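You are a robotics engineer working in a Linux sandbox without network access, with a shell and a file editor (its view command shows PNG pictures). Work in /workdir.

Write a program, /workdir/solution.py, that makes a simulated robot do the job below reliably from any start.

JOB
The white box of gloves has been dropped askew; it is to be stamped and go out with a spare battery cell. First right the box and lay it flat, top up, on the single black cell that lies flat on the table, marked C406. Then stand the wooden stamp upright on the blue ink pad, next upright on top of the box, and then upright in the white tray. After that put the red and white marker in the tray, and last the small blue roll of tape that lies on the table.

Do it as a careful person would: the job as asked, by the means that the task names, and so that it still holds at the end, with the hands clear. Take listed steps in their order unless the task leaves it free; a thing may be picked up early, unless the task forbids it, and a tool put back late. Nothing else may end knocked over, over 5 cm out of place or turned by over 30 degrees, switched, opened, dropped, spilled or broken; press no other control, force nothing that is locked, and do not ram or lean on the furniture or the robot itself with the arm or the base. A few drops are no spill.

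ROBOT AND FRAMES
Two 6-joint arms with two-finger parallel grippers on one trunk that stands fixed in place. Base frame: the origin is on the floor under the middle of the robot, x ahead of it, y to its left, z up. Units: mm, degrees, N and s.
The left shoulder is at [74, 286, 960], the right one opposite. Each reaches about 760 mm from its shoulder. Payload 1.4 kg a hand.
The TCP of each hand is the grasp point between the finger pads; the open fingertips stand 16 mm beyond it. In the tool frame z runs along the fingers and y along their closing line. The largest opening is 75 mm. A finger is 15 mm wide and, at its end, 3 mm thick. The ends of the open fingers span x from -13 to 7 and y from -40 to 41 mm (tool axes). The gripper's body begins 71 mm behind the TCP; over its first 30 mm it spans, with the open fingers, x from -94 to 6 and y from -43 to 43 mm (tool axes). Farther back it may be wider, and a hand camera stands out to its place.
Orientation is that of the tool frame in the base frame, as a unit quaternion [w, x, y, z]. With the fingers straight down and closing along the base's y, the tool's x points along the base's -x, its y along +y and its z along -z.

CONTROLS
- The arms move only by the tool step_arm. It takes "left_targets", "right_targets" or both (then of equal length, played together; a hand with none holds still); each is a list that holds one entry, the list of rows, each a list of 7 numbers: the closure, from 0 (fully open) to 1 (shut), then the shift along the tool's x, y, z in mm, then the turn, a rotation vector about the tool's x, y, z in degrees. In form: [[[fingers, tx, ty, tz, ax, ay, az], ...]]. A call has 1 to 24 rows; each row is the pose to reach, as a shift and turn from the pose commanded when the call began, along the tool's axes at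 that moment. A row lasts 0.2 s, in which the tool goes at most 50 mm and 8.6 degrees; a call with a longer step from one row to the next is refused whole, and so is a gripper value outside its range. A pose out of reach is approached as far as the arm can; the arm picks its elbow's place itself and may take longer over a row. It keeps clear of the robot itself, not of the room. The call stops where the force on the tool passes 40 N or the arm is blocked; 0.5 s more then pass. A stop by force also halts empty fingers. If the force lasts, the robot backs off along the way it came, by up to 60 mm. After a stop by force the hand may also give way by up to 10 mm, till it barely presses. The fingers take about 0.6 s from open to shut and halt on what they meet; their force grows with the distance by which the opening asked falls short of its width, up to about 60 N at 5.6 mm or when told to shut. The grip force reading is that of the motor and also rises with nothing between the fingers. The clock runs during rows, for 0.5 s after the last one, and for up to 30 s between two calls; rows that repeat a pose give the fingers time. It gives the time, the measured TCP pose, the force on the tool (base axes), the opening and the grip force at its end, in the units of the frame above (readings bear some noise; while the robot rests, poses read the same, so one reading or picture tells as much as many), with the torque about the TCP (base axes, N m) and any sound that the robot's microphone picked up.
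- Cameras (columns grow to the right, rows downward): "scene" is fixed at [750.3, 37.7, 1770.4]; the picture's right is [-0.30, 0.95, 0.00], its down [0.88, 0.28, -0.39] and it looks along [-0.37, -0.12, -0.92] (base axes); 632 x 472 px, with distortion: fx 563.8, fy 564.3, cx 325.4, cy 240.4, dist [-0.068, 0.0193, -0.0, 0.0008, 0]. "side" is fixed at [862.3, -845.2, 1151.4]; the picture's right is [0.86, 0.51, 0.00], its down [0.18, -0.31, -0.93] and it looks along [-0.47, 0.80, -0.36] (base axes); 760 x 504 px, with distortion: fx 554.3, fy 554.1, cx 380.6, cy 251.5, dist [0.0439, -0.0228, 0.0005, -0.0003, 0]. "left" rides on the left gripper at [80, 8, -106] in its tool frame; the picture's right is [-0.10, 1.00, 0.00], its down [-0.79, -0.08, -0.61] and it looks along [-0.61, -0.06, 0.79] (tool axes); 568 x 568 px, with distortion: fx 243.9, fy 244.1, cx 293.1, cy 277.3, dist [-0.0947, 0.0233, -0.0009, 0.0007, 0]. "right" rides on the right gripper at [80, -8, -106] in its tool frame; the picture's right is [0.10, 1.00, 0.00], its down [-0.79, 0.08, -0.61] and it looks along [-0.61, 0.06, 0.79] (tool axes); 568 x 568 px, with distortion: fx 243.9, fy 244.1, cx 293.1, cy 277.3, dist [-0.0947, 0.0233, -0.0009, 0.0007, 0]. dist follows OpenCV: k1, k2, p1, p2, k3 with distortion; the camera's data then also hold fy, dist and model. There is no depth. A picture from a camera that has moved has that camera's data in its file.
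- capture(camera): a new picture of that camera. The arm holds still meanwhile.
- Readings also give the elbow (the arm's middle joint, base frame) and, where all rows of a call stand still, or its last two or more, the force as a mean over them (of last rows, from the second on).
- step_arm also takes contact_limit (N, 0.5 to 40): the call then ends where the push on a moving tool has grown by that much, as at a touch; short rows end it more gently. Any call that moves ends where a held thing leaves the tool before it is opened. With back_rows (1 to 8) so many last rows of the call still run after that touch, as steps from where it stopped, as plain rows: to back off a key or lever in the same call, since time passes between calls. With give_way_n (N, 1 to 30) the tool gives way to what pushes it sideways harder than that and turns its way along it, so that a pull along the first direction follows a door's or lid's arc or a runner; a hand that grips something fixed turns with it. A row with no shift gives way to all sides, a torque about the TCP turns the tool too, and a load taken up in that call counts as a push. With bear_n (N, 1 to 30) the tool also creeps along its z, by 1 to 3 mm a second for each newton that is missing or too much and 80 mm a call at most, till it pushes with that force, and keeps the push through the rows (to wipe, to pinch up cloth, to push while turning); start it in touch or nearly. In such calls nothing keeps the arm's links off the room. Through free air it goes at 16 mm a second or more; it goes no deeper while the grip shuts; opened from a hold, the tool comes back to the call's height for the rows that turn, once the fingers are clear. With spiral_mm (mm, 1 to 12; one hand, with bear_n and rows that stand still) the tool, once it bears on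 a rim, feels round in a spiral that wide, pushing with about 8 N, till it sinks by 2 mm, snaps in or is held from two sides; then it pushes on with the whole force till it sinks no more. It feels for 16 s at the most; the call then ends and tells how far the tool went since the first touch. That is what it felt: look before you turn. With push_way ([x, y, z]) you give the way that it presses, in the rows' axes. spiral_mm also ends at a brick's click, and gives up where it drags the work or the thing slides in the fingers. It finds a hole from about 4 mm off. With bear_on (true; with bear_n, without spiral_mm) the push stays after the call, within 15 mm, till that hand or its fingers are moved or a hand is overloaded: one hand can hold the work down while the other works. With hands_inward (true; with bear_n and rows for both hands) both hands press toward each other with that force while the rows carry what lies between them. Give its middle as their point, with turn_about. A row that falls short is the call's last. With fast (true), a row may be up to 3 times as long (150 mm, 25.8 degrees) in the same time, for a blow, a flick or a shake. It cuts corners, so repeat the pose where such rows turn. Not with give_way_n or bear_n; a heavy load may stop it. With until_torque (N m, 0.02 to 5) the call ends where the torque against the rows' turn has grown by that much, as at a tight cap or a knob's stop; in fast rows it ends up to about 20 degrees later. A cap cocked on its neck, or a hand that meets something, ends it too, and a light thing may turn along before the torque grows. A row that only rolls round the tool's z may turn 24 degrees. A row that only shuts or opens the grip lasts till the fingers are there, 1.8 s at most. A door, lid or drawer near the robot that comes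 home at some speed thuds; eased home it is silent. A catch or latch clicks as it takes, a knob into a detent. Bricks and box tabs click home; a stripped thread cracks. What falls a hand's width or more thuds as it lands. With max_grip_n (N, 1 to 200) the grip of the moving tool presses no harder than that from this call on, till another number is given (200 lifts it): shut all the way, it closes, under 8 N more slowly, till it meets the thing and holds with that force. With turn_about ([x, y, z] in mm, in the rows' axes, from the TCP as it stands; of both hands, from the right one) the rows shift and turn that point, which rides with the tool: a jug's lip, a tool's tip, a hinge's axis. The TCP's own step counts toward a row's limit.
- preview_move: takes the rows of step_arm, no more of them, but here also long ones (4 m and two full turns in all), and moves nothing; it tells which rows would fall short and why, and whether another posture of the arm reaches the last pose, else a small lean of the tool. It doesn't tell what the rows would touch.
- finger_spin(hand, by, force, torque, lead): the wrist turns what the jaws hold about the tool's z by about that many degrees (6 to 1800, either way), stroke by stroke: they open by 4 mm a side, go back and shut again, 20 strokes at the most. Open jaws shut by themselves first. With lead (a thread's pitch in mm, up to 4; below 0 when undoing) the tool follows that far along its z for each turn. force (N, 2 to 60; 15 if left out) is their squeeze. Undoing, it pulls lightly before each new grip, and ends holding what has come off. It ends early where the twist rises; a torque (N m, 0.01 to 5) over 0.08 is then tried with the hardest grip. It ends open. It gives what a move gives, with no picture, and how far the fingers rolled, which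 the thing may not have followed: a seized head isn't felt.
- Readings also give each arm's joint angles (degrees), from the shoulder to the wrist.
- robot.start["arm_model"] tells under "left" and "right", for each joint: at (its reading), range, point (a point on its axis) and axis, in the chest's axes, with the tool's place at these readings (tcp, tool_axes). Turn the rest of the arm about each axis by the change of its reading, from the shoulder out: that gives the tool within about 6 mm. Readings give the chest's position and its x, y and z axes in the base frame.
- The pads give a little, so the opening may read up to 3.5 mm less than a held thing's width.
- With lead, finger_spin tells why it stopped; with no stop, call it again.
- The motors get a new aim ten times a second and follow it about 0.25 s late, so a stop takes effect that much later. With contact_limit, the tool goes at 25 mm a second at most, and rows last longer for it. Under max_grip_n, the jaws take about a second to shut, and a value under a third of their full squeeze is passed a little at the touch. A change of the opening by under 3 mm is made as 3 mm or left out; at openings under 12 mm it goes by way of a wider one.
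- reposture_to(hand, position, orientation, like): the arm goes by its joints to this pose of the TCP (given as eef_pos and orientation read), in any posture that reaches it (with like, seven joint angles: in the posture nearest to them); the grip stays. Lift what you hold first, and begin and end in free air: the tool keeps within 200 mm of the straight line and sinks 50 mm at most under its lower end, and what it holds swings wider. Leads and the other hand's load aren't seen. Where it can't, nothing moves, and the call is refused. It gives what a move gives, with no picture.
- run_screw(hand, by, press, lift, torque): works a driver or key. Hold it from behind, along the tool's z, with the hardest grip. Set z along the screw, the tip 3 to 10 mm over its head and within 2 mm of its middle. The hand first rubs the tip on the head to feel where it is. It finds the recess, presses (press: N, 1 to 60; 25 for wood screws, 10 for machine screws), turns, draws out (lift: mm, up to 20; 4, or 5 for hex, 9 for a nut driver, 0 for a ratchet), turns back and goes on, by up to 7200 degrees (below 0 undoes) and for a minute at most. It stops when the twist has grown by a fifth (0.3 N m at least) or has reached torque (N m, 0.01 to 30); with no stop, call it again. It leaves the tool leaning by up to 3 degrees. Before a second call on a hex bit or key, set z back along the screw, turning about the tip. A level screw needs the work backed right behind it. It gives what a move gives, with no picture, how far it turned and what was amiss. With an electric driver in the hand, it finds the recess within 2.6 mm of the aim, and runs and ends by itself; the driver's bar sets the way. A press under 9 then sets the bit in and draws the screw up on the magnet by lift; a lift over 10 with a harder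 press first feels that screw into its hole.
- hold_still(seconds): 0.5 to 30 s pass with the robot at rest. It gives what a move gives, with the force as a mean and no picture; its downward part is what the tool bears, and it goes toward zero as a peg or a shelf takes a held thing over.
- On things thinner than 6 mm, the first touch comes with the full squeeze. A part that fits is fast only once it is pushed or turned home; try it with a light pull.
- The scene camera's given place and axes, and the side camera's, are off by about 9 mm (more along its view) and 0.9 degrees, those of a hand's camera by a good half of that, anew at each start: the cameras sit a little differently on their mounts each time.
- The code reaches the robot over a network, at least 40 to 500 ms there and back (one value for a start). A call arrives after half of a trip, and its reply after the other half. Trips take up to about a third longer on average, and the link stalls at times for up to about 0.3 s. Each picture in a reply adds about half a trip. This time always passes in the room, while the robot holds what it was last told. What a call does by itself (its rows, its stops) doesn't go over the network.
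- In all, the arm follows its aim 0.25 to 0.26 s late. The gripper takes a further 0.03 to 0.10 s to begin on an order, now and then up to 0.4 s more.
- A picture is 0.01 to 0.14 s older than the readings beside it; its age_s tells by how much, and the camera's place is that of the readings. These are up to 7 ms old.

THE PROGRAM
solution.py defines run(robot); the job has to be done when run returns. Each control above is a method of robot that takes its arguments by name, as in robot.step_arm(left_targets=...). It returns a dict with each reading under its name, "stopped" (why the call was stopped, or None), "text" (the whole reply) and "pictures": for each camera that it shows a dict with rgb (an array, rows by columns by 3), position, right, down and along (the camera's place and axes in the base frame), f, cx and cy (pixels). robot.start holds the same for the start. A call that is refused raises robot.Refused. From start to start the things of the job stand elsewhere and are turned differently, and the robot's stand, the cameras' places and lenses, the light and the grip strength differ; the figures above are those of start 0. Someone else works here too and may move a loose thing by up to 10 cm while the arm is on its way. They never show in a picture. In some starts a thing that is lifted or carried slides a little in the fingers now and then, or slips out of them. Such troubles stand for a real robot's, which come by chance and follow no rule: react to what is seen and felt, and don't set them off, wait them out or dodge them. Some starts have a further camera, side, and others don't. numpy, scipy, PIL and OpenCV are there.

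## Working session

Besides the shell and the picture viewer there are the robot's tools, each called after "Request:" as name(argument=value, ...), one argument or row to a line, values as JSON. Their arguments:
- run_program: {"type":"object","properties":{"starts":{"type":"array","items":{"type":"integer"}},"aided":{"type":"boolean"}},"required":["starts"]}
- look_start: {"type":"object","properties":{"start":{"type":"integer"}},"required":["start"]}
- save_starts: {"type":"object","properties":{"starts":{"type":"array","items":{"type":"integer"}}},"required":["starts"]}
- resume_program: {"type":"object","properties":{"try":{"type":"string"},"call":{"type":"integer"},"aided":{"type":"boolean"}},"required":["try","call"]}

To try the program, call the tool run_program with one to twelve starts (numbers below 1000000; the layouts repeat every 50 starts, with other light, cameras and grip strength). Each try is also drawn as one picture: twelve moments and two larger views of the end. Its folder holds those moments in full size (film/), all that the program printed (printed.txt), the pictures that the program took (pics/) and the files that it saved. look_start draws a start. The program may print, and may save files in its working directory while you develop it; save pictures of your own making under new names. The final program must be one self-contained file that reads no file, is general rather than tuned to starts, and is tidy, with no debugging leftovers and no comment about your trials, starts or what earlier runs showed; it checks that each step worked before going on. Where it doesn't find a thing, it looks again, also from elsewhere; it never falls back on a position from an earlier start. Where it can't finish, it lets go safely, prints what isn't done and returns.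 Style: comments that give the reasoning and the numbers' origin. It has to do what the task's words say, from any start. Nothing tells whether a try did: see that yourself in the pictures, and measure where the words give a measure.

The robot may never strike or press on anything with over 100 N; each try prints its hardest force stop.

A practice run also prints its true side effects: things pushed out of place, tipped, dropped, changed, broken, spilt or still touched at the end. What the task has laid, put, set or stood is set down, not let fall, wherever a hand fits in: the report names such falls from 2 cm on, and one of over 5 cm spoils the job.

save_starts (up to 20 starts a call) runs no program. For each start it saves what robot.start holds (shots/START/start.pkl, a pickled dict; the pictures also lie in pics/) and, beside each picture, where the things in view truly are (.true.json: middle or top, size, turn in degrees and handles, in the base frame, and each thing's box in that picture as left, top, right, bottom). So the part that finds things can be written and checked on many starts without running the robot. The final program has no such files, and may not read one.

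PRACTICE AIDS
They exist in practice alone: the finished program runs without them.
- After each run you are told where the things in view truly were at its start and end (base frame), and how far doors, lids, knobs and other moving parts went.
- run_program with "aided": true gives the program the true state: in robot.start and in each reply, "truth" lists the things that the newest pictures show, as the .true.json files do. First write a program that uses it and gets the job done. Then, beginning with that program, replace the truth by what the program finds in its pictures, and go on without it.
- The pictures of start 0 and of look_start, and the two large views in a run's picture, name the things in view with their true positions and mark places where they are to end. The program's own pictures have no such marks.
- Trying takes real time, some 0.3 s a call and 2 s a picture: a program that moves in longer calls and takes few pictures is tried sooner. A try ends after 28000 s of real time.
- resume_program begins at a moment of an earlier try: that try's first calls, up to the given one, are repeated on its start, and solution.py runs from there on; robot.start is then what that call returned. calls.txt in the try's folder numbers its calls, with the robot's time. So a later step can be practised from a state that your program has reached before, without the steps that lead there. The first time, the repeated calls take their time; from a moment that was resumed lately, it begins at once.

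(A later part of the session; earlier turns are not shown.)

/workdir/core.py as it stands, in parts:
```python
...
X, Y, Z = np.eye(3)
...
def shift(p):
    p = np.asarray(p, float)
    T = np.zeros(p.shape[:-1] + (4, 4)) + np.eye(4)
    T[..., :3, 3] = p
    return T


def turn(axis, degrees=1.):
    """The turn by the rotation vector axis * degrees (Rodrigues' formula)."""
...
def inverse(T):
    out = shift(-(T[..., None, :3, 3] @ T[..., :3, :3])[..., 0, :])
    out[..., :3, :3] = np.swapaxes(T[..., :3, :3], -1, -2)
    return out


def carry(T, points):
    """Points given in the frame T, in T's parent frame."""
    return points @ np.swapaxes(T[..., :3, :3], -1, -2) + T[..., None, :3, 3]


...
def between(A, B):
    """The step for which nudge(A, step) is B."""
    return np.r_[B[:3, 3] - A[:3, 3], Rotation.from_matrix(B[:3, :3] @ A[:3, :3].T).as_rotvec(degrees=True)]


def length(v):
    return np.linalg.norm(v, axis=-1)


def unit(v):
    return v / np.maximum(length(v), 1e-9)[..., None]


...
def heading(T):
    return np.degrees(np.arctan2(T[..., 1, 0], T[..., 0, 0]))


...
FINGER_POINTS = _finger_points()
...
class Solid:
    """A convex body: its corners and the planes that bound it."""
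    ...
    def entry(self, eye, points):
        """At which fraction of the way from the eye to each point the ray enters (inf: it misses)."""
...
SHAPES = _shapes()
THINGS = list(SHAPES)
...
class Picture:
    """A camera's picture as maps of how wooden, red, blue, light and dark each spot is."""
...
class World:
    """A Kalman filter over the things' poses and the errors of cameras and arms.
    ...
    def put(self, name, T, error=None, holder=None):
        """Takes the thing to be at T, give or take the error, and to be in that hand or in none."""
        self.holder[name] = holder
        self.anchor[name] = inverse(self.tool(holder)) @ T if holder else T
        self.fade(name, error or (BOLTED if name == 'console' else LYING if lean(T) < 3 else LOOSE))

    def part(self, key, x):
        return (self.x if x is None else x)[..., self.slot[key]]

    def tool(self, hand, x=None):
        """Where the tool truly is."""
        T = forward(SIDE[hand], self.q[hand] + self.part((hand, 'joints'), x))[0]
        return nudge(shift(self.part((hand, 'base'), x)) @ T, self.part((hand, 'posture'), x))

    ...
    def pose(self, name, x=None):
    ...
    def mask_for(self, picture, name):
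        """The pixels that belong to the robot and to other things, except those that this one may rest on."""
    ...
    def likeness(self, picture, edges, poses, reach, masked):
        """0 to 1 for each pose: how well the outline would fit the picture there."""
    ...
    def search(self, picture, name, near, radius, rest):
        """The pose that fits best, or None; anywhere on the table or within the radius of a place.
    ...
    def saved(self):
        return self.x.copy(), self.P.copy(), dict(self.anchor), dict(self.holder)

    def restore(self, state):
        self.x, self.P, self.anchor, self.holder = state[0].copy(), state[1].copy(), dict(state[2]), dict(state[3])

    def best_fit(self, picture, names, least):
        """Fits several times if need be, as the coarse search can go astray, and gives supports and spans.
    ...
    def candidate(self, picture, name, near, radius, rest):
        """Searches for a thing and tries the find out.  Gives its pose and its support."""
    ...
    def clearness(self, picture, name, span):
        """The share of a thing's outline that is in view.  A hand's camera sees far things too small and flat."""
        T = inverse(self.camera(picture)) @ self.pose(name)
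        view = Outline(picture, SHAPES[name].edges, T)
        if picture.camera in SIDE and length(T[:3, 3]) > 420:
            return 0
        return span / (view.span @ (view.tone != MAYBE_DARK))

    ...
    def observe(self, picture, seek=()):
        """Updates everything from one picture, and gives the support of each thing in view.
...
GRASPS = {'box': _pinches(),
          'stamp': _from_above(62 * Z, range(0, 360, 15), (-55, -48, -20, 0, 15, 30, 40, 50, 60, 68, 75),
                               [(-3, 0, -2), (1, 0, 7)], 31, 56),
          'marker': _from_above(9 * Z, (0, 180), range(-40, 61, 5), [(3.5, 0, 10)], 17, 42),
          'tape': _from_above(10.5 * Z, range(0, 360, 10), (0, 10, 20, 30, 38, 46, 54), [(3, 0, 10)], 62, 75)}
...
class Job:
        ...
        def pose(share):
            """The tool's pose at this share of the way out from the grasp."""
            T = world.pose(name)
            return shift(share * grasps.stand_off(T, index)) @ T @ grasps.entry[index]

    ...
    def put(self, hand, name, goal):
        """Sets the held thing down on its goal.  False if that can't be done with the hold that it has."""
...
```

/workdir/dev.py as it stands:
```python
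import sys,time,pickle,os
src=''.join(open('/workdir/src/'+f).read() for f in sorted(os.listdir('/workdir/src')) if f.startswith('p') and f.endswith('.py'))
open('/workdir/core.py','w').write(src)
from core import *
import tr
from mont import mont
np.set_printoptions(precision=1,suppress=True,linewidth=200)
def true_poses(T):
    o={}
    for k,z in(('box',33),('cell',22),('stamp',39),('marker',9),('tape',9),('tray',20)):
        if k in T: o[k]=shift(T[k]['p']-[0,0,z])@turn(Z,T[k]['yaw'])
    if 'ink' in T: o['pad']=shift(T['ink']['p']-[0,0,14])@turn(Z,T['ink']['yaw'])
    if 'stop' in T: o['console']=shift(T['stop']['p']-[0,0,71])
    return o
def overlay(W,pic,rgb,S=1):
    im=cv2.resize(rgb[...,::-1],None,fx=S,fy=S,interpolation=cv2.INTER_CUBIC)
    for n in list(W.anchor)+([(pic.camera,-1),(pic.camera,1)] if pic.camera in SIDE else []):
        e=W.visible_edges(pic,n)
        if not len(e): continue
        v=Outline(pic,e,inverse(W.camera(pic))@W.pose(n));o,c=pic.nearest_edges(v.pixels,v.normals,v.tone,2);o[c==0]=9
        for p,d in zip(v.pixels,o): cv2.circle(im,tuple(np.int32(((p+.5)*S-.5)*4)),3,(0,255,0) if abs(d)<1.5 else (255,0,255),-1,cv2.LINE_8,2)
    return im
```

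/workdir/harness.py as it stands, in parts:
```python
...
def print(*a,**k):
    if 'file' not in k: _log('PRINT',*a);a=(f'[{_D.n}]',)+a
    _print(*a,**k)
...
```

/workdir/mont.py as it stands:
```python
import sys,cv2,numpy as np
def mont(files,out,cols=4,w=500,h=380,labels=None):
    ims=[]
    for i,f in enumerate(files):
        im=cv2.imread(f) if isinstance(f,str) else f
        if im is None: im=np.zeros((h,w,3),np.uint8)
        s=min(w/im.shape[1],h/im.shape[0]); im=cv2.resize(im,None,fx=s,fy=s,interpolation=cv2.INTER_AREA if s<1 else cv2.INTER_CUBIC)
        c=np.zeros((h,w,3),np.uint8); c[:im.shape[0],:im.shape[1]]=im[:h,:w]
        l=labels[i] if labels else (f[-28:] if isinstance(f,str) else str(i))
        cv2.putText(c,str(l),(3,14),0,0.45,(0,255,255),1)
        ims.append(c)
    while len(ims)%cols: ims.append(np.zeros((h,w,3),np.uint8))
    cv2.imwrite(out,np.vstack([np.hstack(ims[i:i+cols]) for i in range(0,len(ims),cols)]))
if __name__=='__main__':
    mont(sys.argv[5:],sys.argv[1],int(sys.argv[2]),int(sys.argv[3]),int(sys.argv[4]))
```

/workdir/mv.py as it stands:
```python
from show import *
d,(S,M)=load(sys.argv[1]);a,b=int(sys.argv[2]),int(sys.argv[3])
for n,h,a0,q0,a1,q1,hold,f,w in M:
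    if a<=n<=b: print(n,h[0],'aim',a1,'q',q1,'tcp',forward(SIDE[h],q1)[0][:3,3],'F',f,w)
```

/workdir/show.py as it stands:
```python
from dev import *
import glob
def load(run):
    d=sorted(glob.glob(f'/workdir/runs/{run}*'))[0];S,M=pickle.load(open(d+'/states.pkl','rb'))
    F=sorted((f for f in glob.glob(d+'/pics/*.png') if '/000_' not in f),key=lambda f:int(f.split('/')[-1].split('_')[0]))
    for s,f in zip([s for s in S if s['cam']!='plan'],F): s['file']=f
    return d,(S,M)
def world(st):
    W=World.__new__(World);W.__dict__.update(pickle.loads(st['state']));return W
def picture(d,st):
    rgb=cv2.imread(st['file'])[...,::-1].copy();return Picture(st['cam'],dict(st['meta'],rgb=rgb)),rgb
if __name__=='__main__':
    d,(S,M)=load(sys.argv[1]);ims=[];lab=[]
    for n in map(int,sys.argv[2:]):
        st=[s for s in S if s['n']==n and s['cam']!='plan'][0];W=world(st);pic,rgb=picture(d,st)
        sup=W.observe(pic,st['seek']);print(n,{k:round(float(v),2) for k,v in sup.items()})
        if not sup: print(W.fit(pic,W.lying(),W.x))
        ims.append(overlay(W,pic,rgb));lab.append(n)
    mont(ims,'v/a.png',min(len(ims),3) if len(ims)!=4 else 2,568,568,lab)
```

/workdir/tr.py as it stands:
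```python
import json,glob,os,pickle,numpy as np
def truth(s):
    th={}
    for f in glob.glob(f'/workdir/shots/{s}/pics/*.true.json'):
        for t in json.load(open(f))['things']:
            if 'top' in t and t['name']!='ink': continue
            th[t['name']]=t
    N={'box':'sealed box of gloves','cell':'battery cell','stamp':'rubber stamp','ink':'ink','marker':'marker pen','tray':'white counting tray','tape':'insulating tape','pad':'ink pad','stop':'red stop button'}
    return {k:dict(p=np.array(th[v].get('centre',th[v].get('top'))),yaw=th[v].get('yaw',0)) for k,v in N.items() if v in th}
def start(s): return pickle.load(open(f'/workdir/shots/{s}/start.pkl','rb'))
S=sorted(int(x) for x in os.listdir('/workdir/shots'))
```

```bash
cd /workdir && export OMP_NUM_THREADS=1 OPENBLAS_NUM_THREADS=1; cat > t18.py <<'E'
from show import *
for d in sorted(sum([glob.glob(f'runs/{r}*') for r in sys.argv[1:]],[])):
    try: S,M=pickle.load(open(d+'/states.pkl','rb'))
    except Exception: continue
    S=[s for s in S if s['cam']!='plan'];prev=None
    for s in S:
        st=pickle.loads(s['state']);h=st['holder'].get('box')
        if prev is not None and prev[1] and not h and 'box' in s['truth'] and 'box' in prev[0]['truth']:
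            a,b=prev[0]['truth']['box'],s['truth']['box'];c=s['truth'].get('cell') or prev[0]['truth'].get('cell')
            off=(turn(Z,-c[1])[:3,:3]@(b[0]-c[0])) if c else None
            print(d[5:],s['n'],'before',a[0],a[2],'moved',b[0]-a[0],'yaw %.1f'%(b[1]-a[1]),'tilt',b[2],'off',off)
        prev=(s,h)
E
python t18.py 01 02
```

```text
011_start1 55 before [ 632. -289.  801.] 2 moved [ 0.  1. -3.] yaw 0.0 tilt 0 off [ 2.   2.4 56. ]
011_start3 54 before [ 682. -272.  801.] 3 moved [ 1.  1. -3.] yaw 0.0 tilt 0 off [10.7 -1.8 56. ]
012_start0 55 before [ 611. -323.  806.] 5 moved [ 0.  1. -8.] yaw 0.0 tilt 0 off [-0.4 -4.1 56. ]
012_start10 58 before [ 645. -187.  805.] 5 moved [ 1.  1. -7.] yaw 0.0 tilt 0 off [-10.5  -2.5  56. ]
012_start2 53 before [ 691. -181.  797.] 0 moved [0. 0. 1.] yaw 0.0 tilt 0 off [-1.9 -0.4 56. ]
012_start4 57 before [ 606. -161.  802.] 3 moved [ 0.  1. -4.] yaw 0.0 tilt 0 off [ -1.4 -12.1  56. ]
012_start6 58 before [ 683. -172.  798.] 0 moved [0. 0. 0.] yaw 0.0 tilt 0 off [-1.4 -3.7 56. ]
012_start7 53 before [ 713. -184.  804.] 2 moved [-1. -5. -6.] yaw 0.0 tilt 0 off [  8.3 -14.9  56. ]
012_start8 63 before [ 639. -351.  805.] 4 moved [ 1.  1. -7.] yaw 0.0 tilt 0 off [-6.5 -4.8 56. ]
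012_start9 55 before [ 660. -253.  803.] 3 moved [ 0.  1. -5.] yaw 0.0 tilt 0 off [ 2.2  0.2 56. ]
013_start11 55 before [ 696. -243.  799.] 1 moved [ 0.  1. -1.] yaw 0.0 tilt 0 off [ 1.   0.2 56. ]
013_start12 56 before [ 711. -207.  802.] 3 moved [ 0.  1. -4.] yaw 0.0 tilt 0 off [-6.5  1.7 56. ]
013_start13 55 before [ 716. -166.  801.] 2 moved [ 0.  0. -3.] yaw 0.0 tilt 0 off [-0.2 -2.2 56. ]
013_start14 59 before [ 677. -262.  800.] 3 moved [ 1.  1. -2.] yaw 0.0 tilt 0 off [ 7.5 -4.1 56. ]
013_start15 55 before [ 645. -247.  800.] 2 moved [ 1.  1. -2.] yaw 0.0 tilt 0 off [ 3.5 -1.9 56. ]
013_start16 54 before [ 645. -174.  800.] 3 moved [ 1.  1. -2.] yaw 0.0 tilt 0 off [ 3.7 -2.5 56. ]
013_start17 59 before [ 604. -319.  804.] 3 moved [ 0. -3. -6.] yaw -1.0 tilt 0 off [ 6.1 -3.4 56. ]
013_start24 62 before [ 521. -268.  799.] 1 moved [ 0.  0. -1.] yaw 0.0 tilt 0 off [-10.3 -19.   56. ]
013_start26 56 before [ 588. -173.  802.] 4 moved [ 1.  0. -4.] yaw 0.0 tilt 0 off [ 2.1 -0.7 56. ]
013_start5 64 before [ 562. -218.  804.] 7 moved [ 1. -2. -6.] yaw 0.0 tilt 0 off [  3.3 -18.1  56. ]
017_start14 87 before [ 676. -254.  801.] 3 moved [ 1.  1. -3.] yaw 0.0 tilt 0 off [ 1.5  1.3 56. ]
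017_start17 60 before [ 617. -332.  797.] 0 moved [0. 0. 1.] yaw 0.0 tilt 0 off [-0.4 11.7 56. ]
017_start24 103 before [ 546. -284.  804.] 4 moved [ 0.  0. -6.] yaw 0.0 tilt 0 off [10.4  0.5 56. ]
017_start5 103 before [ 584. -250.  806.] 7 moved [-2. 10.  3.] yaw -9.0 tilt 8 off [-11.1   5.4  67. ]
024_start18 54 before [ 607. -191.  800.] 3 moved [ 0.  1. -2.] yaw 0.0 tilt 0 off [ 1.1 -4.  56. ]
024_start19 55 before [ 718. -312.  802.] 3 moved [ 1.  1. -4.] yaw 0.0 tilt 0 off [ 1.2 -5.  56. ]
024_start20 52 before [ 729. -235.  797.] 0 moved [0. 0. 1.] yaw 0.0 tilt 0 off [-2.8 11.3 56. ]
024_start27 53 before [ 744. -323.  801.] 3 moved [ 0.  1. -3.] yaw 0.0 tilt 0 off [ 4.   0.4 56. ]
024_start30 61 before [ 650. -498.  785.] 1 moved [ -5.  -4. -15.] yaw -2.0 tilt 9 off [ 296.2 -105.8   28. ]
024_start34 58 before [ 598. -272.  806.] 5 moved [ 1.  1. -8.] yaw 0.0 tilt 0 off [-16.1  -1.4  56. ]
024_start35 86 before [675. -62. 800.] 3 moved [ 0.  1. -2.] yaw 0.0 tilt 0 off [ 2.4 -3.5 56. ]
024_start5 86 before [ 560. -236.  827.] 8 moved [-15.   9. -29.] yaw 6.0 tilt 1 off [ 24.1 -16.4  56. ]
```

```bash
cd /workdir && export OMP_NUM_THREADS=1 OPENBLAS_NUM_THREADS=1; cat > t18.py <<'E'
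from show import *
for run in sys.argv[1:]:
  for dd in sorted(glob.glob(f'runs/{run}*')):
    try: d,(S,M)=load(dd[5:])
    except Exception: continue
    if d.split('/')[-1]!=dd[5:]: continue
    S=[s for s in S if s['cam']!='plan']
    for i in range(1,len(S)):
        h=pickle.loads(S[i-1]['state'])['holder'].get('box')
        if h and not pickle.loads(S[i]['state'])['holder'].get('box'):
            print(dd[5:])
            for s in S[i-3:i+1]:
                if s['cam']=='scene': continue
                W=world(s);pic,rgb=picture(d,s);W.observe(pic,s['seek']);T=W.pose('box');H=W.tool(h)
                far=unit((T[:3,3]-H[:3,3])*[1,1,0]);side=np.cross(Z,far)
                up=lambda M,k:M[:3,k]*np.sign(M[2,k])
                print('  ',s['n'],'true z %.0f tilt %d'%(s['truth']['box'][0][2]-798,s['truth']['box'][2]),'est z %.1f'%(carry(T,33*Z[None])[0,2]-W.pose('cell')[2,3]-78),
                  'box far-end-up %.1f side %.1f'%(-np.degrees(up(T,2)@far),np.degrees(up(T,2)@side)),'hand far-up %.1f side %.1f'%(-np.degrees(up(H,1)@far),np.degrees(up(H,1)@side)),'tcp z %.1f'%(H[2,3]-W.pose('cell')[2,3]-78))
E
python t18.py 024 017
```

```text
024_start18
   45 true z 45 tilt 1 est z 46.3 box far-end-up 0.7 side -0.4 hand far-up -2.2 side -0.2 tcp z 45.0
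   47 true z 21 tilt 1 est z 22.3 box far-end-up -0.2 side 0.8 hand far-up -3.1 side 1.1 tcp z 22.8
   51 true z 2 tilt 3 est z 3.6 box far-end-up 3.1 side -1.4 hand far-up 0.3 side -1.2 tcp z -2.0
   54 true z 0 tilt 0 est z 0.3 box far-end-up 0.1 side -0.0 hand far-up 0.2 side -1.4 tcp z -2.7
024_start19
   46 true z 46 tilt 1 est z 50.0 box far-end-up -0.1 side 0.9 hand far-up -2.4 side -0.9 tcp z 50.8
   48 true z 18 tilt 2 est z 20.3 box far-end-up 0.3 side -0.6 hand far-up -2.0 side -2.4 tcp z 20.4
   52 true z 4 tilt 3 est z 6.3 box far-end-up 2.9 side 0.7 hand far-up 0.6 side -1.1 tcp z 1.6
   55 true z 0 tilt 0 est z 1.2 box far-end-up -0.5 side 0.4 hand far-up 0.8 side -0.6 tcp z 0.8
024_start20
   43 true z 46 tilt 1 est z 49.8 box far-end-up -0.0 side 0.4 hand far-up 0.4 side 0.5 tcp z 49.4
   45 true z 18 tilt 0 est z 21.6 box far-end-up -0.5 side -0.6 hand far-up -0.0 side -0.5 tcp z 22.3
   49 true z -1 tilt 0 est z 1.3 box far-end-up -0.2 side 0.5 hand far-up 0.3 side 0.7 tcp z 1.3
   52 true z 0 tilt 0 est z 0.5 box far-end-up -0.3 side 0.1 hand far-up 0.6 side 0.7 tcp z -0.2
024_start27
   44 true z 43 tilt 1 est z 50.3 box far-end-up 0.6 side 0.5 hand far-up -2.4 side 1.2 tcp z 49.6
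   46 true z 13 tilt 1 est z 17.0 box far-end-up -0.4 side -0.4 hand far-up -3.5 side 0.2 tcp z 18.2
   50 true z 3 tilt 3 est z 5.2 box far-end-up 3.5 side -1.8 hand far-up 0.4 side -1.2 tcp z -0.9
   53 true z 0 tilt 0 est z 0.8 box far-end-up -0.3 side -0.1 hand far-up 1.2 side -1.1 tcp z -0.2
024_start30
   51 true z 46 tilt 3 est z 48.7 box far-end-up 0.2 side 0.1 hand far-up -2.3 side -1.1 tcp z 48.4
   53 true z 14 tilt 2 est z 13.8 box far-end-up -3.5 side -1.9 hand far-up -3.2 side -2.3 tcp z 19.7
   58 true z -13 tilt 1 est z -11.3 box far-end-up -0.3 side 0.6 hand far-up -0.0 side 0.3 tcp z -11.3
   61 true z -28 tilt 9 est z 0.3 box far-end-up -0.2 side -0.1 hand far-up 0.0 side 0.9 tcp z -4.8
024_start34
   48 true z 42 tilt 1 est z 48.4 box far-end-up 0.2 side -0.0 hand far-up -5.6 side -2.0 tcp z 48.7
   50 true z 18 tilt 1 est z 20.6 box far-end-up 1.4 side 1.9 hand far-up -4.5 side -0.1 tcp z 18.6
   55 true z 8 tilt 5 est z 14.8 box far-end-up 6.8 side 3.1 hand far-up 0.9 side 1.0 tcp z 1.7
   58 true z 0 tilt 0 est z 1.4 box far-end-up -0.2 side -0.2 hand far-up 0.5 side 0.6 tcp z 1.9
024_start35
   77 true z 43 tilt 1 est z 44.6 box far-end-up -0.1 side -0.7 hand far-up -3.2 side -0.2 tcp z 45.1
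   79 true z 20 tilt 1 est z 21.1 box far-end-up -0.5 side -0.4 hand far-up -3.5 side 0.0 tcp z 22.4
   83 true z 2 tilt 3 est z 3.2 box far-end-up 2.5 side -1.9 hand far-up -0.5 side -1.6 tcp z -1.3
   86 true z 0 tilt 0 est z 0.6 box far-end-up -0.3 side -0.2 hand far-up -0.2 side -1.1 tcp z 0.8
024_start5
   76 true z 43 tilt 2 est z 47.4 box far-end-up -0.1 side 0.0 hand far-up -1.6 side 3.2 tcp z 48.3
   78 true z 20 tilt 3 est z 24.3 box far-end-up 0.9 side 0.3 hand far-up -0.7 side 3.6 tcp z 23.8
   83 true z 29 tilt 8 est z 31.5 box far-end-up 5.2 side -3.8 hand far-up 3.3 side -0.4 tcp z 24.7
   86 true z 0 tilt 1 est z 1.1 box far-end-up -0.5 side -0.4 hand far-up 0.5 side 0.3 tcp z 6.1
017_start14
   77 true z 39 tilt 1 est z 43.9 box far-end-up -0.0 side -0.7 hand far-up -3.6 side -0.5 tcp z 44.3
   79 true z 15 tilt 1 est z 19.4 box far-end-up -0.4 side -0.7 hand far-up -3.8 side -0.6 tcp z 20.5
   84 true z 3 tilt 3 est z 3.7 box far-end-up 3.0 side 0.5 hand far-up -0.3 side 0.6 tcp z -1.0
   87 true z 0 tilt 0 est z 0.4 box far-end-up -0.1 side -0.2 hand far-up 0.5 side 0.5 tcp z -0.0
017_start17
   51 true z 41 tilt 1 est z 45.9 box far-end-up -0.2 side 0.1 hand far-up -1.0 side -0.5 tcp z 46.3
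   53 true z 20 tilt 1 est z 23.4 box far-end-up -0.2 side -0.3 hand far-up -0.9 side -1.0 tcp z 23.8
   57 true z -1 tilt 0 est z 2.8 box far-end-up 0.4 side 0.7 hand far-up -0.3 side 0.0 tcp z 1.9
   60 true z 0 tilt 0 est z 0.3 box far-end-up -0.1 side 0.1 hand far-up 0.6 side -0.3 tcp z 0.9
017_start24
   91 true z 23 tilt 4 est z 24.5 box far-end-up -2.7 side -1.1 hand far-up -6.8 side -2.5 tcp z 31.0
   95 true z 5 tilt 4 est z 7.2 box far-end-up -1.8 side -1.6 hand far-up -5.8 side -2.9 tcp z 12.0
   100 true z 6 tilt 4 est z 8.8 box far-end-up 5.1 side 1.3 hand far-up 1.2 side 0.2 tcp z 0.5
   103 true z 0 tilt 0 est z 0.1 box far-end-up -0.2 side 0.3 hand far-up 0.3 side -0.7 tcp z -2.5
017_start5
   92 true z 43 tilt 1 est z 50.0 box far-end-up 0.8 side 0.6 hand far-up 3.9 side -2.9 tcp z 49.3
   95 true z 14 tilt 1 est z 15.7 box far-end-up -1.1 side -0.6 hand far-up 2.0 side -4.1 tcp z 18.7
   100 true z 8 tilt 7 est z 10.7 box far-end-up -0.1 side 6.0 hand far-up 2.9 side 2.5 tcp z 12.1
   103 true z 11 tilt 8 est z -0.0 box far-end-up -0.0 side 0.0 hand far-up 7.7 side 4.3 tcp z 32.0
```

```bash
cd /workdir && export OMP_NUM_THREADS=1 OPENBLAS_NUM_THREADS=1; python mv.py 024_start34 33 58; cat > t19.py <<'E'
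from show import *
for run in sys.argv[1:]:
  for dd in sorted(glob.glob(f'runs/{run}*')):
    L=[l for l in open(dd+'/log.txt') if 'PLAN box cell' in l]
    import re
    k=int(re.search(r"'\w+', (\d+)",L[-1])[1]);G=GRASPS['box']
    print(dd,k,'pitch %.0f'%length(between(G.hold[k],G.entry[k])[3:]),'cost %.1f'%G.cost[k])
E
python t19.py 024
```

```text
34 r aim [  5.2  66.  119.7 -86.2  48.7  87.3] q [  5.1  66.  119.5 -85.7  48.5  86.7] tcp [ 509.9 -116.6  786.7] F [1.4, -0.9, 1.1] 74.9
35 r aim [  5.2  65.9 119.4 -85.9  48.7  86.9] q [  5.   66.  119.4 -85.8  48.5  86.7] tcp [ 510.1 -116.8  787.2] F [-1.4, -0.2, 2.0] 74.9
37 r aim [  5.2  65.9 119.4 -85.9  48.7  86.9] q [  5.1  66.  119.4 -85.7  48.5  86.7] tcp [ 510.  -116.6  786.8] F [-0.1, -0.2, 2.1] 66.0
38 r aim [  4.7  57.4 122.  -87.   47.3  94.7] q [  4.7  60.1 122.4 -81.9  48.2  92.4] tcp [ 510.8 -118.6  815.3] F [2.6, 0.5, -7.8] 66.0
39 r aim [  5.   57.3 122.1 -87.   46.8  93.8] q [  4.9  59.6 122.8 -81.7  47.6  92.1] tcp [ 508.1 -116.7  816.7] F [0.4, -0.2, -7.0] 66.0
40 r aim [  4.7  59.  121.7 -87.   46.8  94.3] q [  4.8  59.7 122.7 -81.7  47.7  92.3] tcp [ 508.6 -117.5  816.6] F [-1.5, -0.1, -0.9] 66.0
43 r aim [  4.9  50.5 124.6 -82.4  46.8  94.3] q [  4.8  52.7 125.1 -77.4  47.6  92.1] tcp [ 510.4 -116.9  849. ] F [1.3, -0.2, -7.8] 66.0
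44 r aim [-28.5  58.4 101.8 -57.9  18.9  80.3] q [-28.4  58.8 102.6 -55.3  21.1  78.3] tcp [ 552.9 -372.5  849. ] F [-2.3, 1.8, -2.0] 66.0
47 r aim [-28.   61.3  99.9 -59.2  18.5  80.2] q [-28.2  61.6 100.6 -55.8  20.4  78.1] tcp [ 554.5 -371.   836.2] F [0.1, -0.6, -4.5] 66.0
49 r aim [-27.5  65.5  97.9 -60.5  19.3  79.3] q [-27.7  66.   99.  -58.8  20.8  78.1] tcp [ 554.7 -366.6  811.5] F [-2.8, 0.4, 0.1] 66.0
51 r aim [-28.1  63.2  98.6 -53.9  19.6  76.1] q [-28.   65.5  99.1 -52.   21.6  74.5] tcp [ 552.4 -368.6  801.9] F [0.9, 0.2, -5.8] 66.0
52 r aim [-27.9  64.   98.3 -55.4  18.8  77. ] q [-27.9  65.3  99.2 -52.7  21.6  74.9] tcp [ 553.1 -368.3  804. ] F [-0.6, 0.3, -4.3] 66.0
53 r aim [-28.5  77.   93.4 -78.   19.8  92.3] q [-28.3  75.9  93.7 -77.2  19.9  91.6] tcp [ 553.8 -371.3  791.8] F [-1.7, 1.6, 4.9] 66.0
54 r aim [-28.2  75.8  93.7 -77.4  20.   91.7] q [-28.2  75.8  93.7 -77.   19.9  91.3] tcp [ 554.2 -370.4  792.1] F [-1.0, 0.0, -0.9] 66.0
56 r aim [-28.2  75.8  93.7 -77.4  20.   91.7] q [-28.2  75.8  93.6 -76.9  19.9  91.3] tcp [ 554.3 -370.5  792. ] F [-0.2, 1.6, 0.7] 74.9
57 r aim [-32.8  79.2  84.6 -71.   15.2  92.1] q [-32.6  78.3  85.2 -71.5  15.7  92. ] tcp [ 559.  -414.7  794.3] F [-2.9, 3.1, 3.2] 74.9
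runs/024_start18 841 pitch 3 cost 0.7
runs/024_start19 2263 pitch 3 cost 1.1
runs/024_start20 1997 pitch 6 cost 2.1
runs/024_start27 970 pitch 3 cost 0.5
runs/024_start30 2530 pitch 3 cost 1.1
runs/024_start34 89 pitch 6 cost 1.4
runs/024_start35 778 pitch 3 cost 0.7
runs/024_start5 10964 pitch 6 cost 1.2
```

```bash
cd /workdir && export OMP_NUM_THREADS=1 OPENBLAS_NUM_THREADS=1; python show.py 024_start19 112 119 125
```

```text
112 {'box': 0.93, 'stamp': 0.46}
119 {'box': 1.0, 'stamp': 0.64}
125 {'box': 0.94, 'stamp': 0.46}
```

View /workdir/v/a.png

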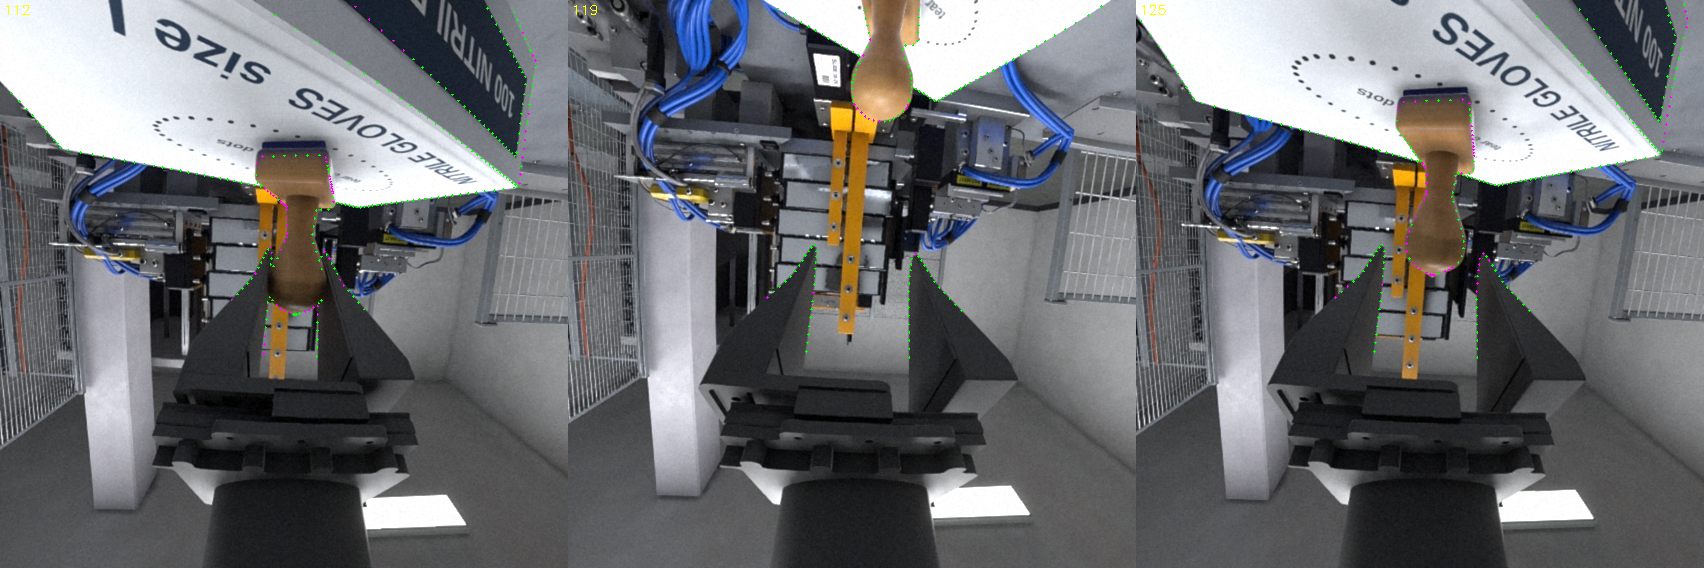

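```bash
cd /workdir && export OMP_NUM_THREADS=1 OPENBLAS_NUM_THREADS=1; grep -E "PLAN|BARE" runs/024_start5/log.txt | head -8 | cut -c1-200; cat > t20.py <<'E'
from show import *
d,(S,M)=load('024_start5')
def gaps(W,h,T,opening,TT):
    f=FINGER_POINTS+opening/2*Y;P=np.vstack([f,f*[1,-1,1]]);P3=carry(T,P)
    for n in ('cell','tray','marker'):
        for lab,Tn in (('est',W.pose(n)),('true',TT.get(n))):
            if Tn is None: continue
            L=carry(inverse(Tn),P3);sol=SHAPES[n].solids if n!='tray' else [Solid(SHAPES['tray'].corners)]
            g=np.min([(L@s.planes[:,:3].T+s.planes[:,3]).max(1) for s in sol],0);print('   ',n,lab,'%.1f'%g.min(),'at',P[g.argmin()],L[g.argmin()])
for n in (76,78,83):
    st=[s for s in S if s['n']==n and s['cam']!='plan'][0];W=world(st);pic,rgb=picture(d,st);W.observe(pic,st['seek'])
    TT={k:shift(v[0]-v[3]*Z)@turn(Z,v[1]) for k,v in st['truth'].items()}
    print(n,'box in cell',(inverse(W.pose('cell'))@W.pose('box'))[:3,3],heading(inverse(W.pose('cell'))@W.pose('box')))
    T=W.tool('left');gaps(W,'left',T,66,TT);T=T.copy();T[2,3]=798;print('  lowered');gaps(W,'left',T,66,TT)
E
python t20.py; python show.py 024_start5 76 78 83
```

```text
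[19] PLAN box cell 7.5s (18.1, 'left', 12449, array([-87.,  44.,  33.]), array([ 0., 12.]), 30)
[19] BARE box cell 7.5s (7.1, 'left', 10699, array([79., 44., 33.]), array([-18.,  12.]), 60)
[19] PLAN stamp freespot 0.8s (0.3, 'left', 448, array([-2.2,  3.8, 41.7]), array([0., 0.]), 75)
[52] PLAN box cell 6.4s (9.7, 'left', 10964, array([63., 44., 33.]), array([-18.,  12.]), 50)
[52] BARE box cell 6.5s (7.2, 'left', 10700, array([79., 44., 33.]), array([-18.,  12.]), 60)
[86] PLAN stamp pad 0.3s (1.4, 'left', 82, array([ 8. ,  8. , 44.5]), array([0., 0.]), 0)
[94] PLAN stamp pad 0.3s (1.6, 'right', 82, array([ 8. ,  8. , 44.5]), array([0., 0.]), 0)
[148] PLAN stamp box 0.6s (1.9, 'right', 346, array([-8. , -8. , 44.5]), array([ 0., 12.]), 60)
76 box in cell [-13.7   7.5  92.4] 50.1784492167867
    cell est 29.0 at [-37.9 -56.4 -53.6] [-98.4  85.7  74. ]
    cell true 28.2 at [-37.9 -56.4 -53.6] [ 83.4 -82.6  73.2]
    tray est 33.3 at [  8.  -56.4 -53.6] [-126.7   50.9   73.3]
    tray true 32.5 at [  8.  -56.4 -53.6] [126.5 -35.8  72.5]
    marker est 123.6 at [  8. -57. -70.] [  42.9 -115.7   72.9]
    marker true 126.5 at [  8. -57. -70.] [  55.  -118.9   72.9]
  lowered
    cell est 8.2 at [-44.7 -33.  -37.2] [-86.1  71.4  48.7]
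    cell true -3.0 at [-62.  -53.4 -45.4] [ 88.  -57.5  28.3]
    tray est 22.0 at [  8. -57. -70.] [-122.    66.9   26.1]
    tray true 21.8 at [  8. -57. -70.] [121.8 -51.6  25.2]
    marker est 107.3 at [  8. -57. -70.] [  42.9 -115.7   25.2]
    marker true 110.5 at [  8. -57. -70.] [  55.  -118.9   25.2]
78 box in cell [-11.8   7.3  69.3] 49.837039463933195
    cell est 10.0 at [-62.  -53.4 -45.4] [-101.    60.9   52.9]
    cell true 5.7 at [-53.2 -56.4 -53.6] [ 89.1 -68.9  49.5]
    tray est 21.8 at [  8. -57. -70.] [-121.8   65.    48.9]
    tray true 21.8 at [  8. -57. -70.] [121.8 -49.4  47.9]
    marker est 113.4 at [  8. -57. -70.] [  44.9 -116.4   47.9]
    marker true 116.4 at [  8. -57. -70.] [  57.  -119.7   47.9]
  lowered
    cell est 8.5 at [-44.7 -33.  -37.2] [-84.   71.8  49.3]
    cell true -4.8 at [-62.  -53.4 -45.4] [ 86.2 -57.1  29.1]
    tray est 21.5 at [  8. -33. -70.] [-121.5   63.5   49.7]
    tray true 21.5 at [  8. -33. -70.] [121.5 -47.9  48.7]
    marker est 108.0 at [  8. -57. -70.] [  44.9 -116.4   24.8]
    marker true 111.3 at [  8. -57. -70.] [  57.  -119.7   24.8]
83 box in cell [-9.6  1.8 76.7] 51.13319548963606
    cell est 4.6 at [-44.5 -53.4 -45.4] [-89.9  67.8  49.3]
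    cell true 0.4 at [-53.2 -56.4 -53.6] [ 86.9 -60.7  45.4]
    tray est 27.7 at [  8. -33. -70.] [-127.7   62.3   66.7]
    tray true 28.1 at [  8. -33. -70.] [128.1 -46.2  65.7]
    marker est 118.3 at [  8. -57. -70.] [  45.8 -124.7   41.7]
    marker true 121.3 at [  8. -57. -70.] [  58.  -128.    41.7]
  lowered
    cell est 0.8 at [-44.7 -49.8 -37.2] [-82.8  64.   29.2]
    cell true -6.9 at [-62.  -53.4 -45.4] [ 84.1 -49.2  25. ]
    tray est 27.8 at [  8. -33. -70.] [-127.8   62.5   42.7]
    tray true 28.1 at [  8. -33. -70.] [128.1 -46.2  41.6]
    marker est 116.3 at [  8. -57. -70.] [  45.8 -124.7   17.7]
    marker true 119.7 at [  8. -57. -70.] [  58.  -128.    17.7]
76 {'cell': 0.93, 'tray': 0.8, 'box': 0.95}
78 {'cell': 0.92, 'tray': 0.75, 'box': 0.92}
83 {'cell': 0.95, 'tray': 0.74, 'box': 0.94}
```

View /workdir/v/a.png

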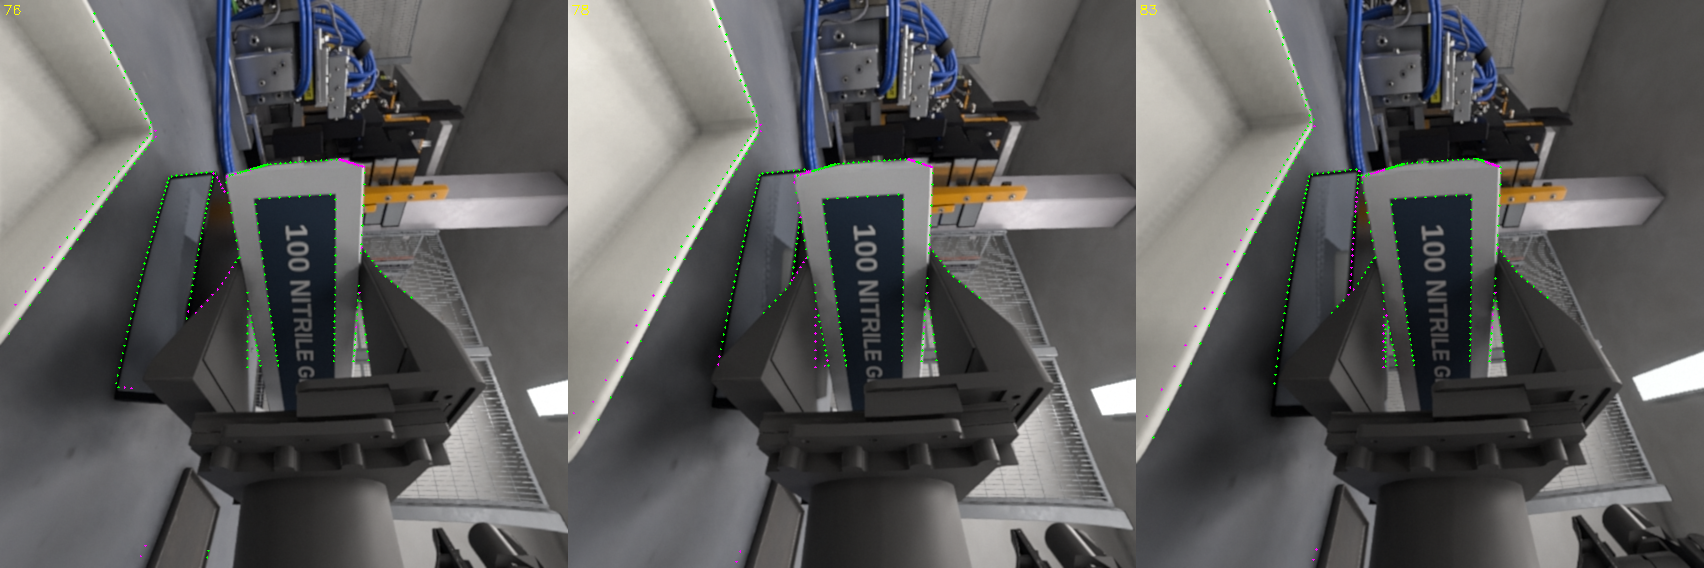

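```bash
cd /workdir && export OMP_NUM_THREADS=1 OPENBLAS_NUM_THREADS=1; cat > t21.py <<'E'
from show import *
for run in sys.argv[1:]:
  for dd in sorted(glob.glob(f'runs/{run}*')):
    S,M=pickle.load(open(dd+'/states.pkl','rb'))
    S=[s for s in S if s['cam'] not in('plan','scene')]
    for i in range(1,len(S)):
        h=pickle.loads(S[i-1]['state'])['holder'].get('box')
        if h and not pickle.loads(S[i]['state'])['holder'].get('box'):
            p=[s['truth']['box'] for s in S[i-3:i+1]]
            W=world(S[i-2]);a=W.part((h,'posture'),None)
            print(dd[5:],h[0],*[f'{(x[0]-p[-1][0])} {x[1]-p[-1][1]:.0f} |' for x in p[:-1]],'posture',a)
E
python t21.py 024 017
```

```text
024_start18 r [-1.  0. 45.] 0 | [ 0. -1. 21.] -1 | [ 0. -1.  2.] 0 | posture [-0.4  0.9  0.6  0.3 -0.4  0.1]
024_start19 r [ 0. -3. 46.] -1 | [ 2. -4. 18.] -1 | [-1. -1.  4.] 0 | posture [-2.2  0.   1.3 -0.5 -0.  -0. ]
024_start20 r [ 0.  0. 46.] 0 | [-3.  0. 18.] 0 | [ 0.  0. -1.] 0 | posture [-0.3  1.  -0.6 -0.   1.2  0.4]
024_start27 r [ 0.  0. 43.] 0 | [ 1. -1. 13.] 0 | [ 0. -1.  3.] 0 | posture [-1.2  1.   4.4 -0.3  0.7  0.2]
024_start30 r [ 7. -7. 74.] 0 | [ 9. -9. 42.] -1 | [ 5.  4. 15.] 2 | posture [ 2.2  1.8 -2.3 -0.8  0.2 -0.1]
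024_start34 r [ 2. -4. 42.] -1 | [ 2.  1. 18.] -1 | [-1. -1.  8.] 0 | posture [-3.  -2.4  3.  -0.1  1.  -0.1]
024_start35 r [-2. -1. 43.] 0 | [ 1. -2. 20.] 0 | [ 0. -1.  2.] 0 | posture [-0.1  0.8  1.5 -0.7  0.4  0.2]
024_start5 l [15. -7. 43.] -7 | [17. -8. 20.] -7 | [15. -9. 29.] -6 | posture [-5.1  1.7 -0.9  1.   0.5 -0.4]
017_start14 r [ 0.  0. 39.] 0 | [-1.  0. 15.] 1 | [-1. -1.  3.] 0 | posture [-1.2 -0.1  3.8 -1.   0.8 -0.6]
017_start17 r [-2.  1. 41.] 0 | [ 0. -1. 20.] -1 | [ 0.  0. -1.] 0 | posture [ 0.5  2.   0.3 -1.2  0.2  0.7]
017_start24 l [-2. -1. 23.] -1 | [-2. -1.  5.] -1 | [0. 0. 6.] 0 | posture [-2.8  0.4 -8.4  0.4  0.1 -0.5]
017_start5 l [-13.   2.  32.] 10 | [-9.  5.  3.] 10 | [  2. -10.  -3.] 9 | posture [-0.8  1.2 -3.8  0.9 -0.7 -0.5]
```

```bash
cd /workdir && export OMP_NUM_THREADS=1 OPENBLAS_NUM_THREADS=1; cat > t22.py <<'E'
from dev import *
for s in map(int,sys.argv[1:]):
    st=tr.start(s);W=World(st);TT=true_poses(tr.truth(s));pic=Picture('scene',st['pictures']['scene'])
    W.observe(pic,[n for n in THINGS if n not in('tray','cell')])
    off=W.pose('box')[:3,3]-TT['box'][:3,3];off[2]=0
    for n in ('tray','cell'):
        T=shift(off)@TT[n];m=W.mask_for(pic,n);E=SHAPES[n].edges
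        near=(W.pose('box')[:3,3],70) if n=='tray' else (None,0)
        C,sup=W.candidate(pic,n,*near,np.eye(4))
        sv=W.saved();W.put(n,T);su,sp=W.best_fit(pic,[n],0);T=W.pose(n);cl=W.clearness(pic,n,sp[n]);W.restore(sv)
        print(s,n,'true: like',[round(float(W.likeness(pic,E[::3],T[None],r,m)[0]),2) for r in (1.5,2,4)],'sup %.2f clear %.2f'%(su[n],cl),'| found',None if C is None else (between(T,C)[[0,1,5]],round(float(sup),2),round(float(W.likeness(pic,E[::3],C[None],1.5,m)[0]),2)))
E
python t22.py 28 30 4 22 19 9
```

```text
28 tray true: like [0.09, 0.1, 0.14] sup 0.52 clear 0.44 | found (array([   3.9,    8.7, -176.2]), 0.93, 0.23)
28 cell true: like [0.65, 0.61, 0.63] sup 0.98 clear 1.91 | found (array([   0.4,    0.7, -179.9]), 0.98, 0.66)
30 tray true: like [0.03, 0.03, 0.05] sup 0.31 clear 0.47 | found (array([ 29.7,   2. , 173.3]), 0.92, 0.28)
30 cell true: like [0.34, 0.31, 0.31] sup 0.90 clear 1.82 | found (array([ -22.7, -319.2,   76.5]), 0.92, 0.5)
4 tray true: like [0.14, 0.16, 0.1] sup 0.63 clear 0.56 | found (array([ 25.5,  10.7, 173.1]), 0.91, 0.39)
4 cell true: like [0.52, 0.48, 0.49] sup 0.92 clear 1.72 | found (array([   0.2,    1. , -180. ]), 0.92, 0.53)
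22 tray true: like [0.1, 0.13, 0.04] sup 0.59 clear 0.58 | found (array([ 26.6,   9.7, 172.9]), 0.88, 0.38)
22 cell true: like [0.82, 0.82, 0.87] sup 0.96 clear 1.85 | found (array([-1.2, -0.6, -0.1]), 0.96, 0.83)
19 tray true: like [0.41, 0.21, 0.11] sup 0.98 clear 0.45 | found (array([   0.5,    0.2, -180. ]), 0.96, 0.41)
19 cell true: like [0.71, 0.7, 0.74] sup 0.95 clear 1.90 | found (array([   0.6,    0.3, -180. ]), 0.95, 0.73)
9 tray true: like [0.08, 0.08, 0.0] sup 0.58 clear 0.58 | found (array([ 27.4,   9.3, 172.8]), 0.86, 0.34)
9 cell true: like [0.72, 0.71, 0.74] sup 0.87 clear 1.89 | found (array([ -0.6,   0.3, 180. ]), 0.87, 0.74)
```

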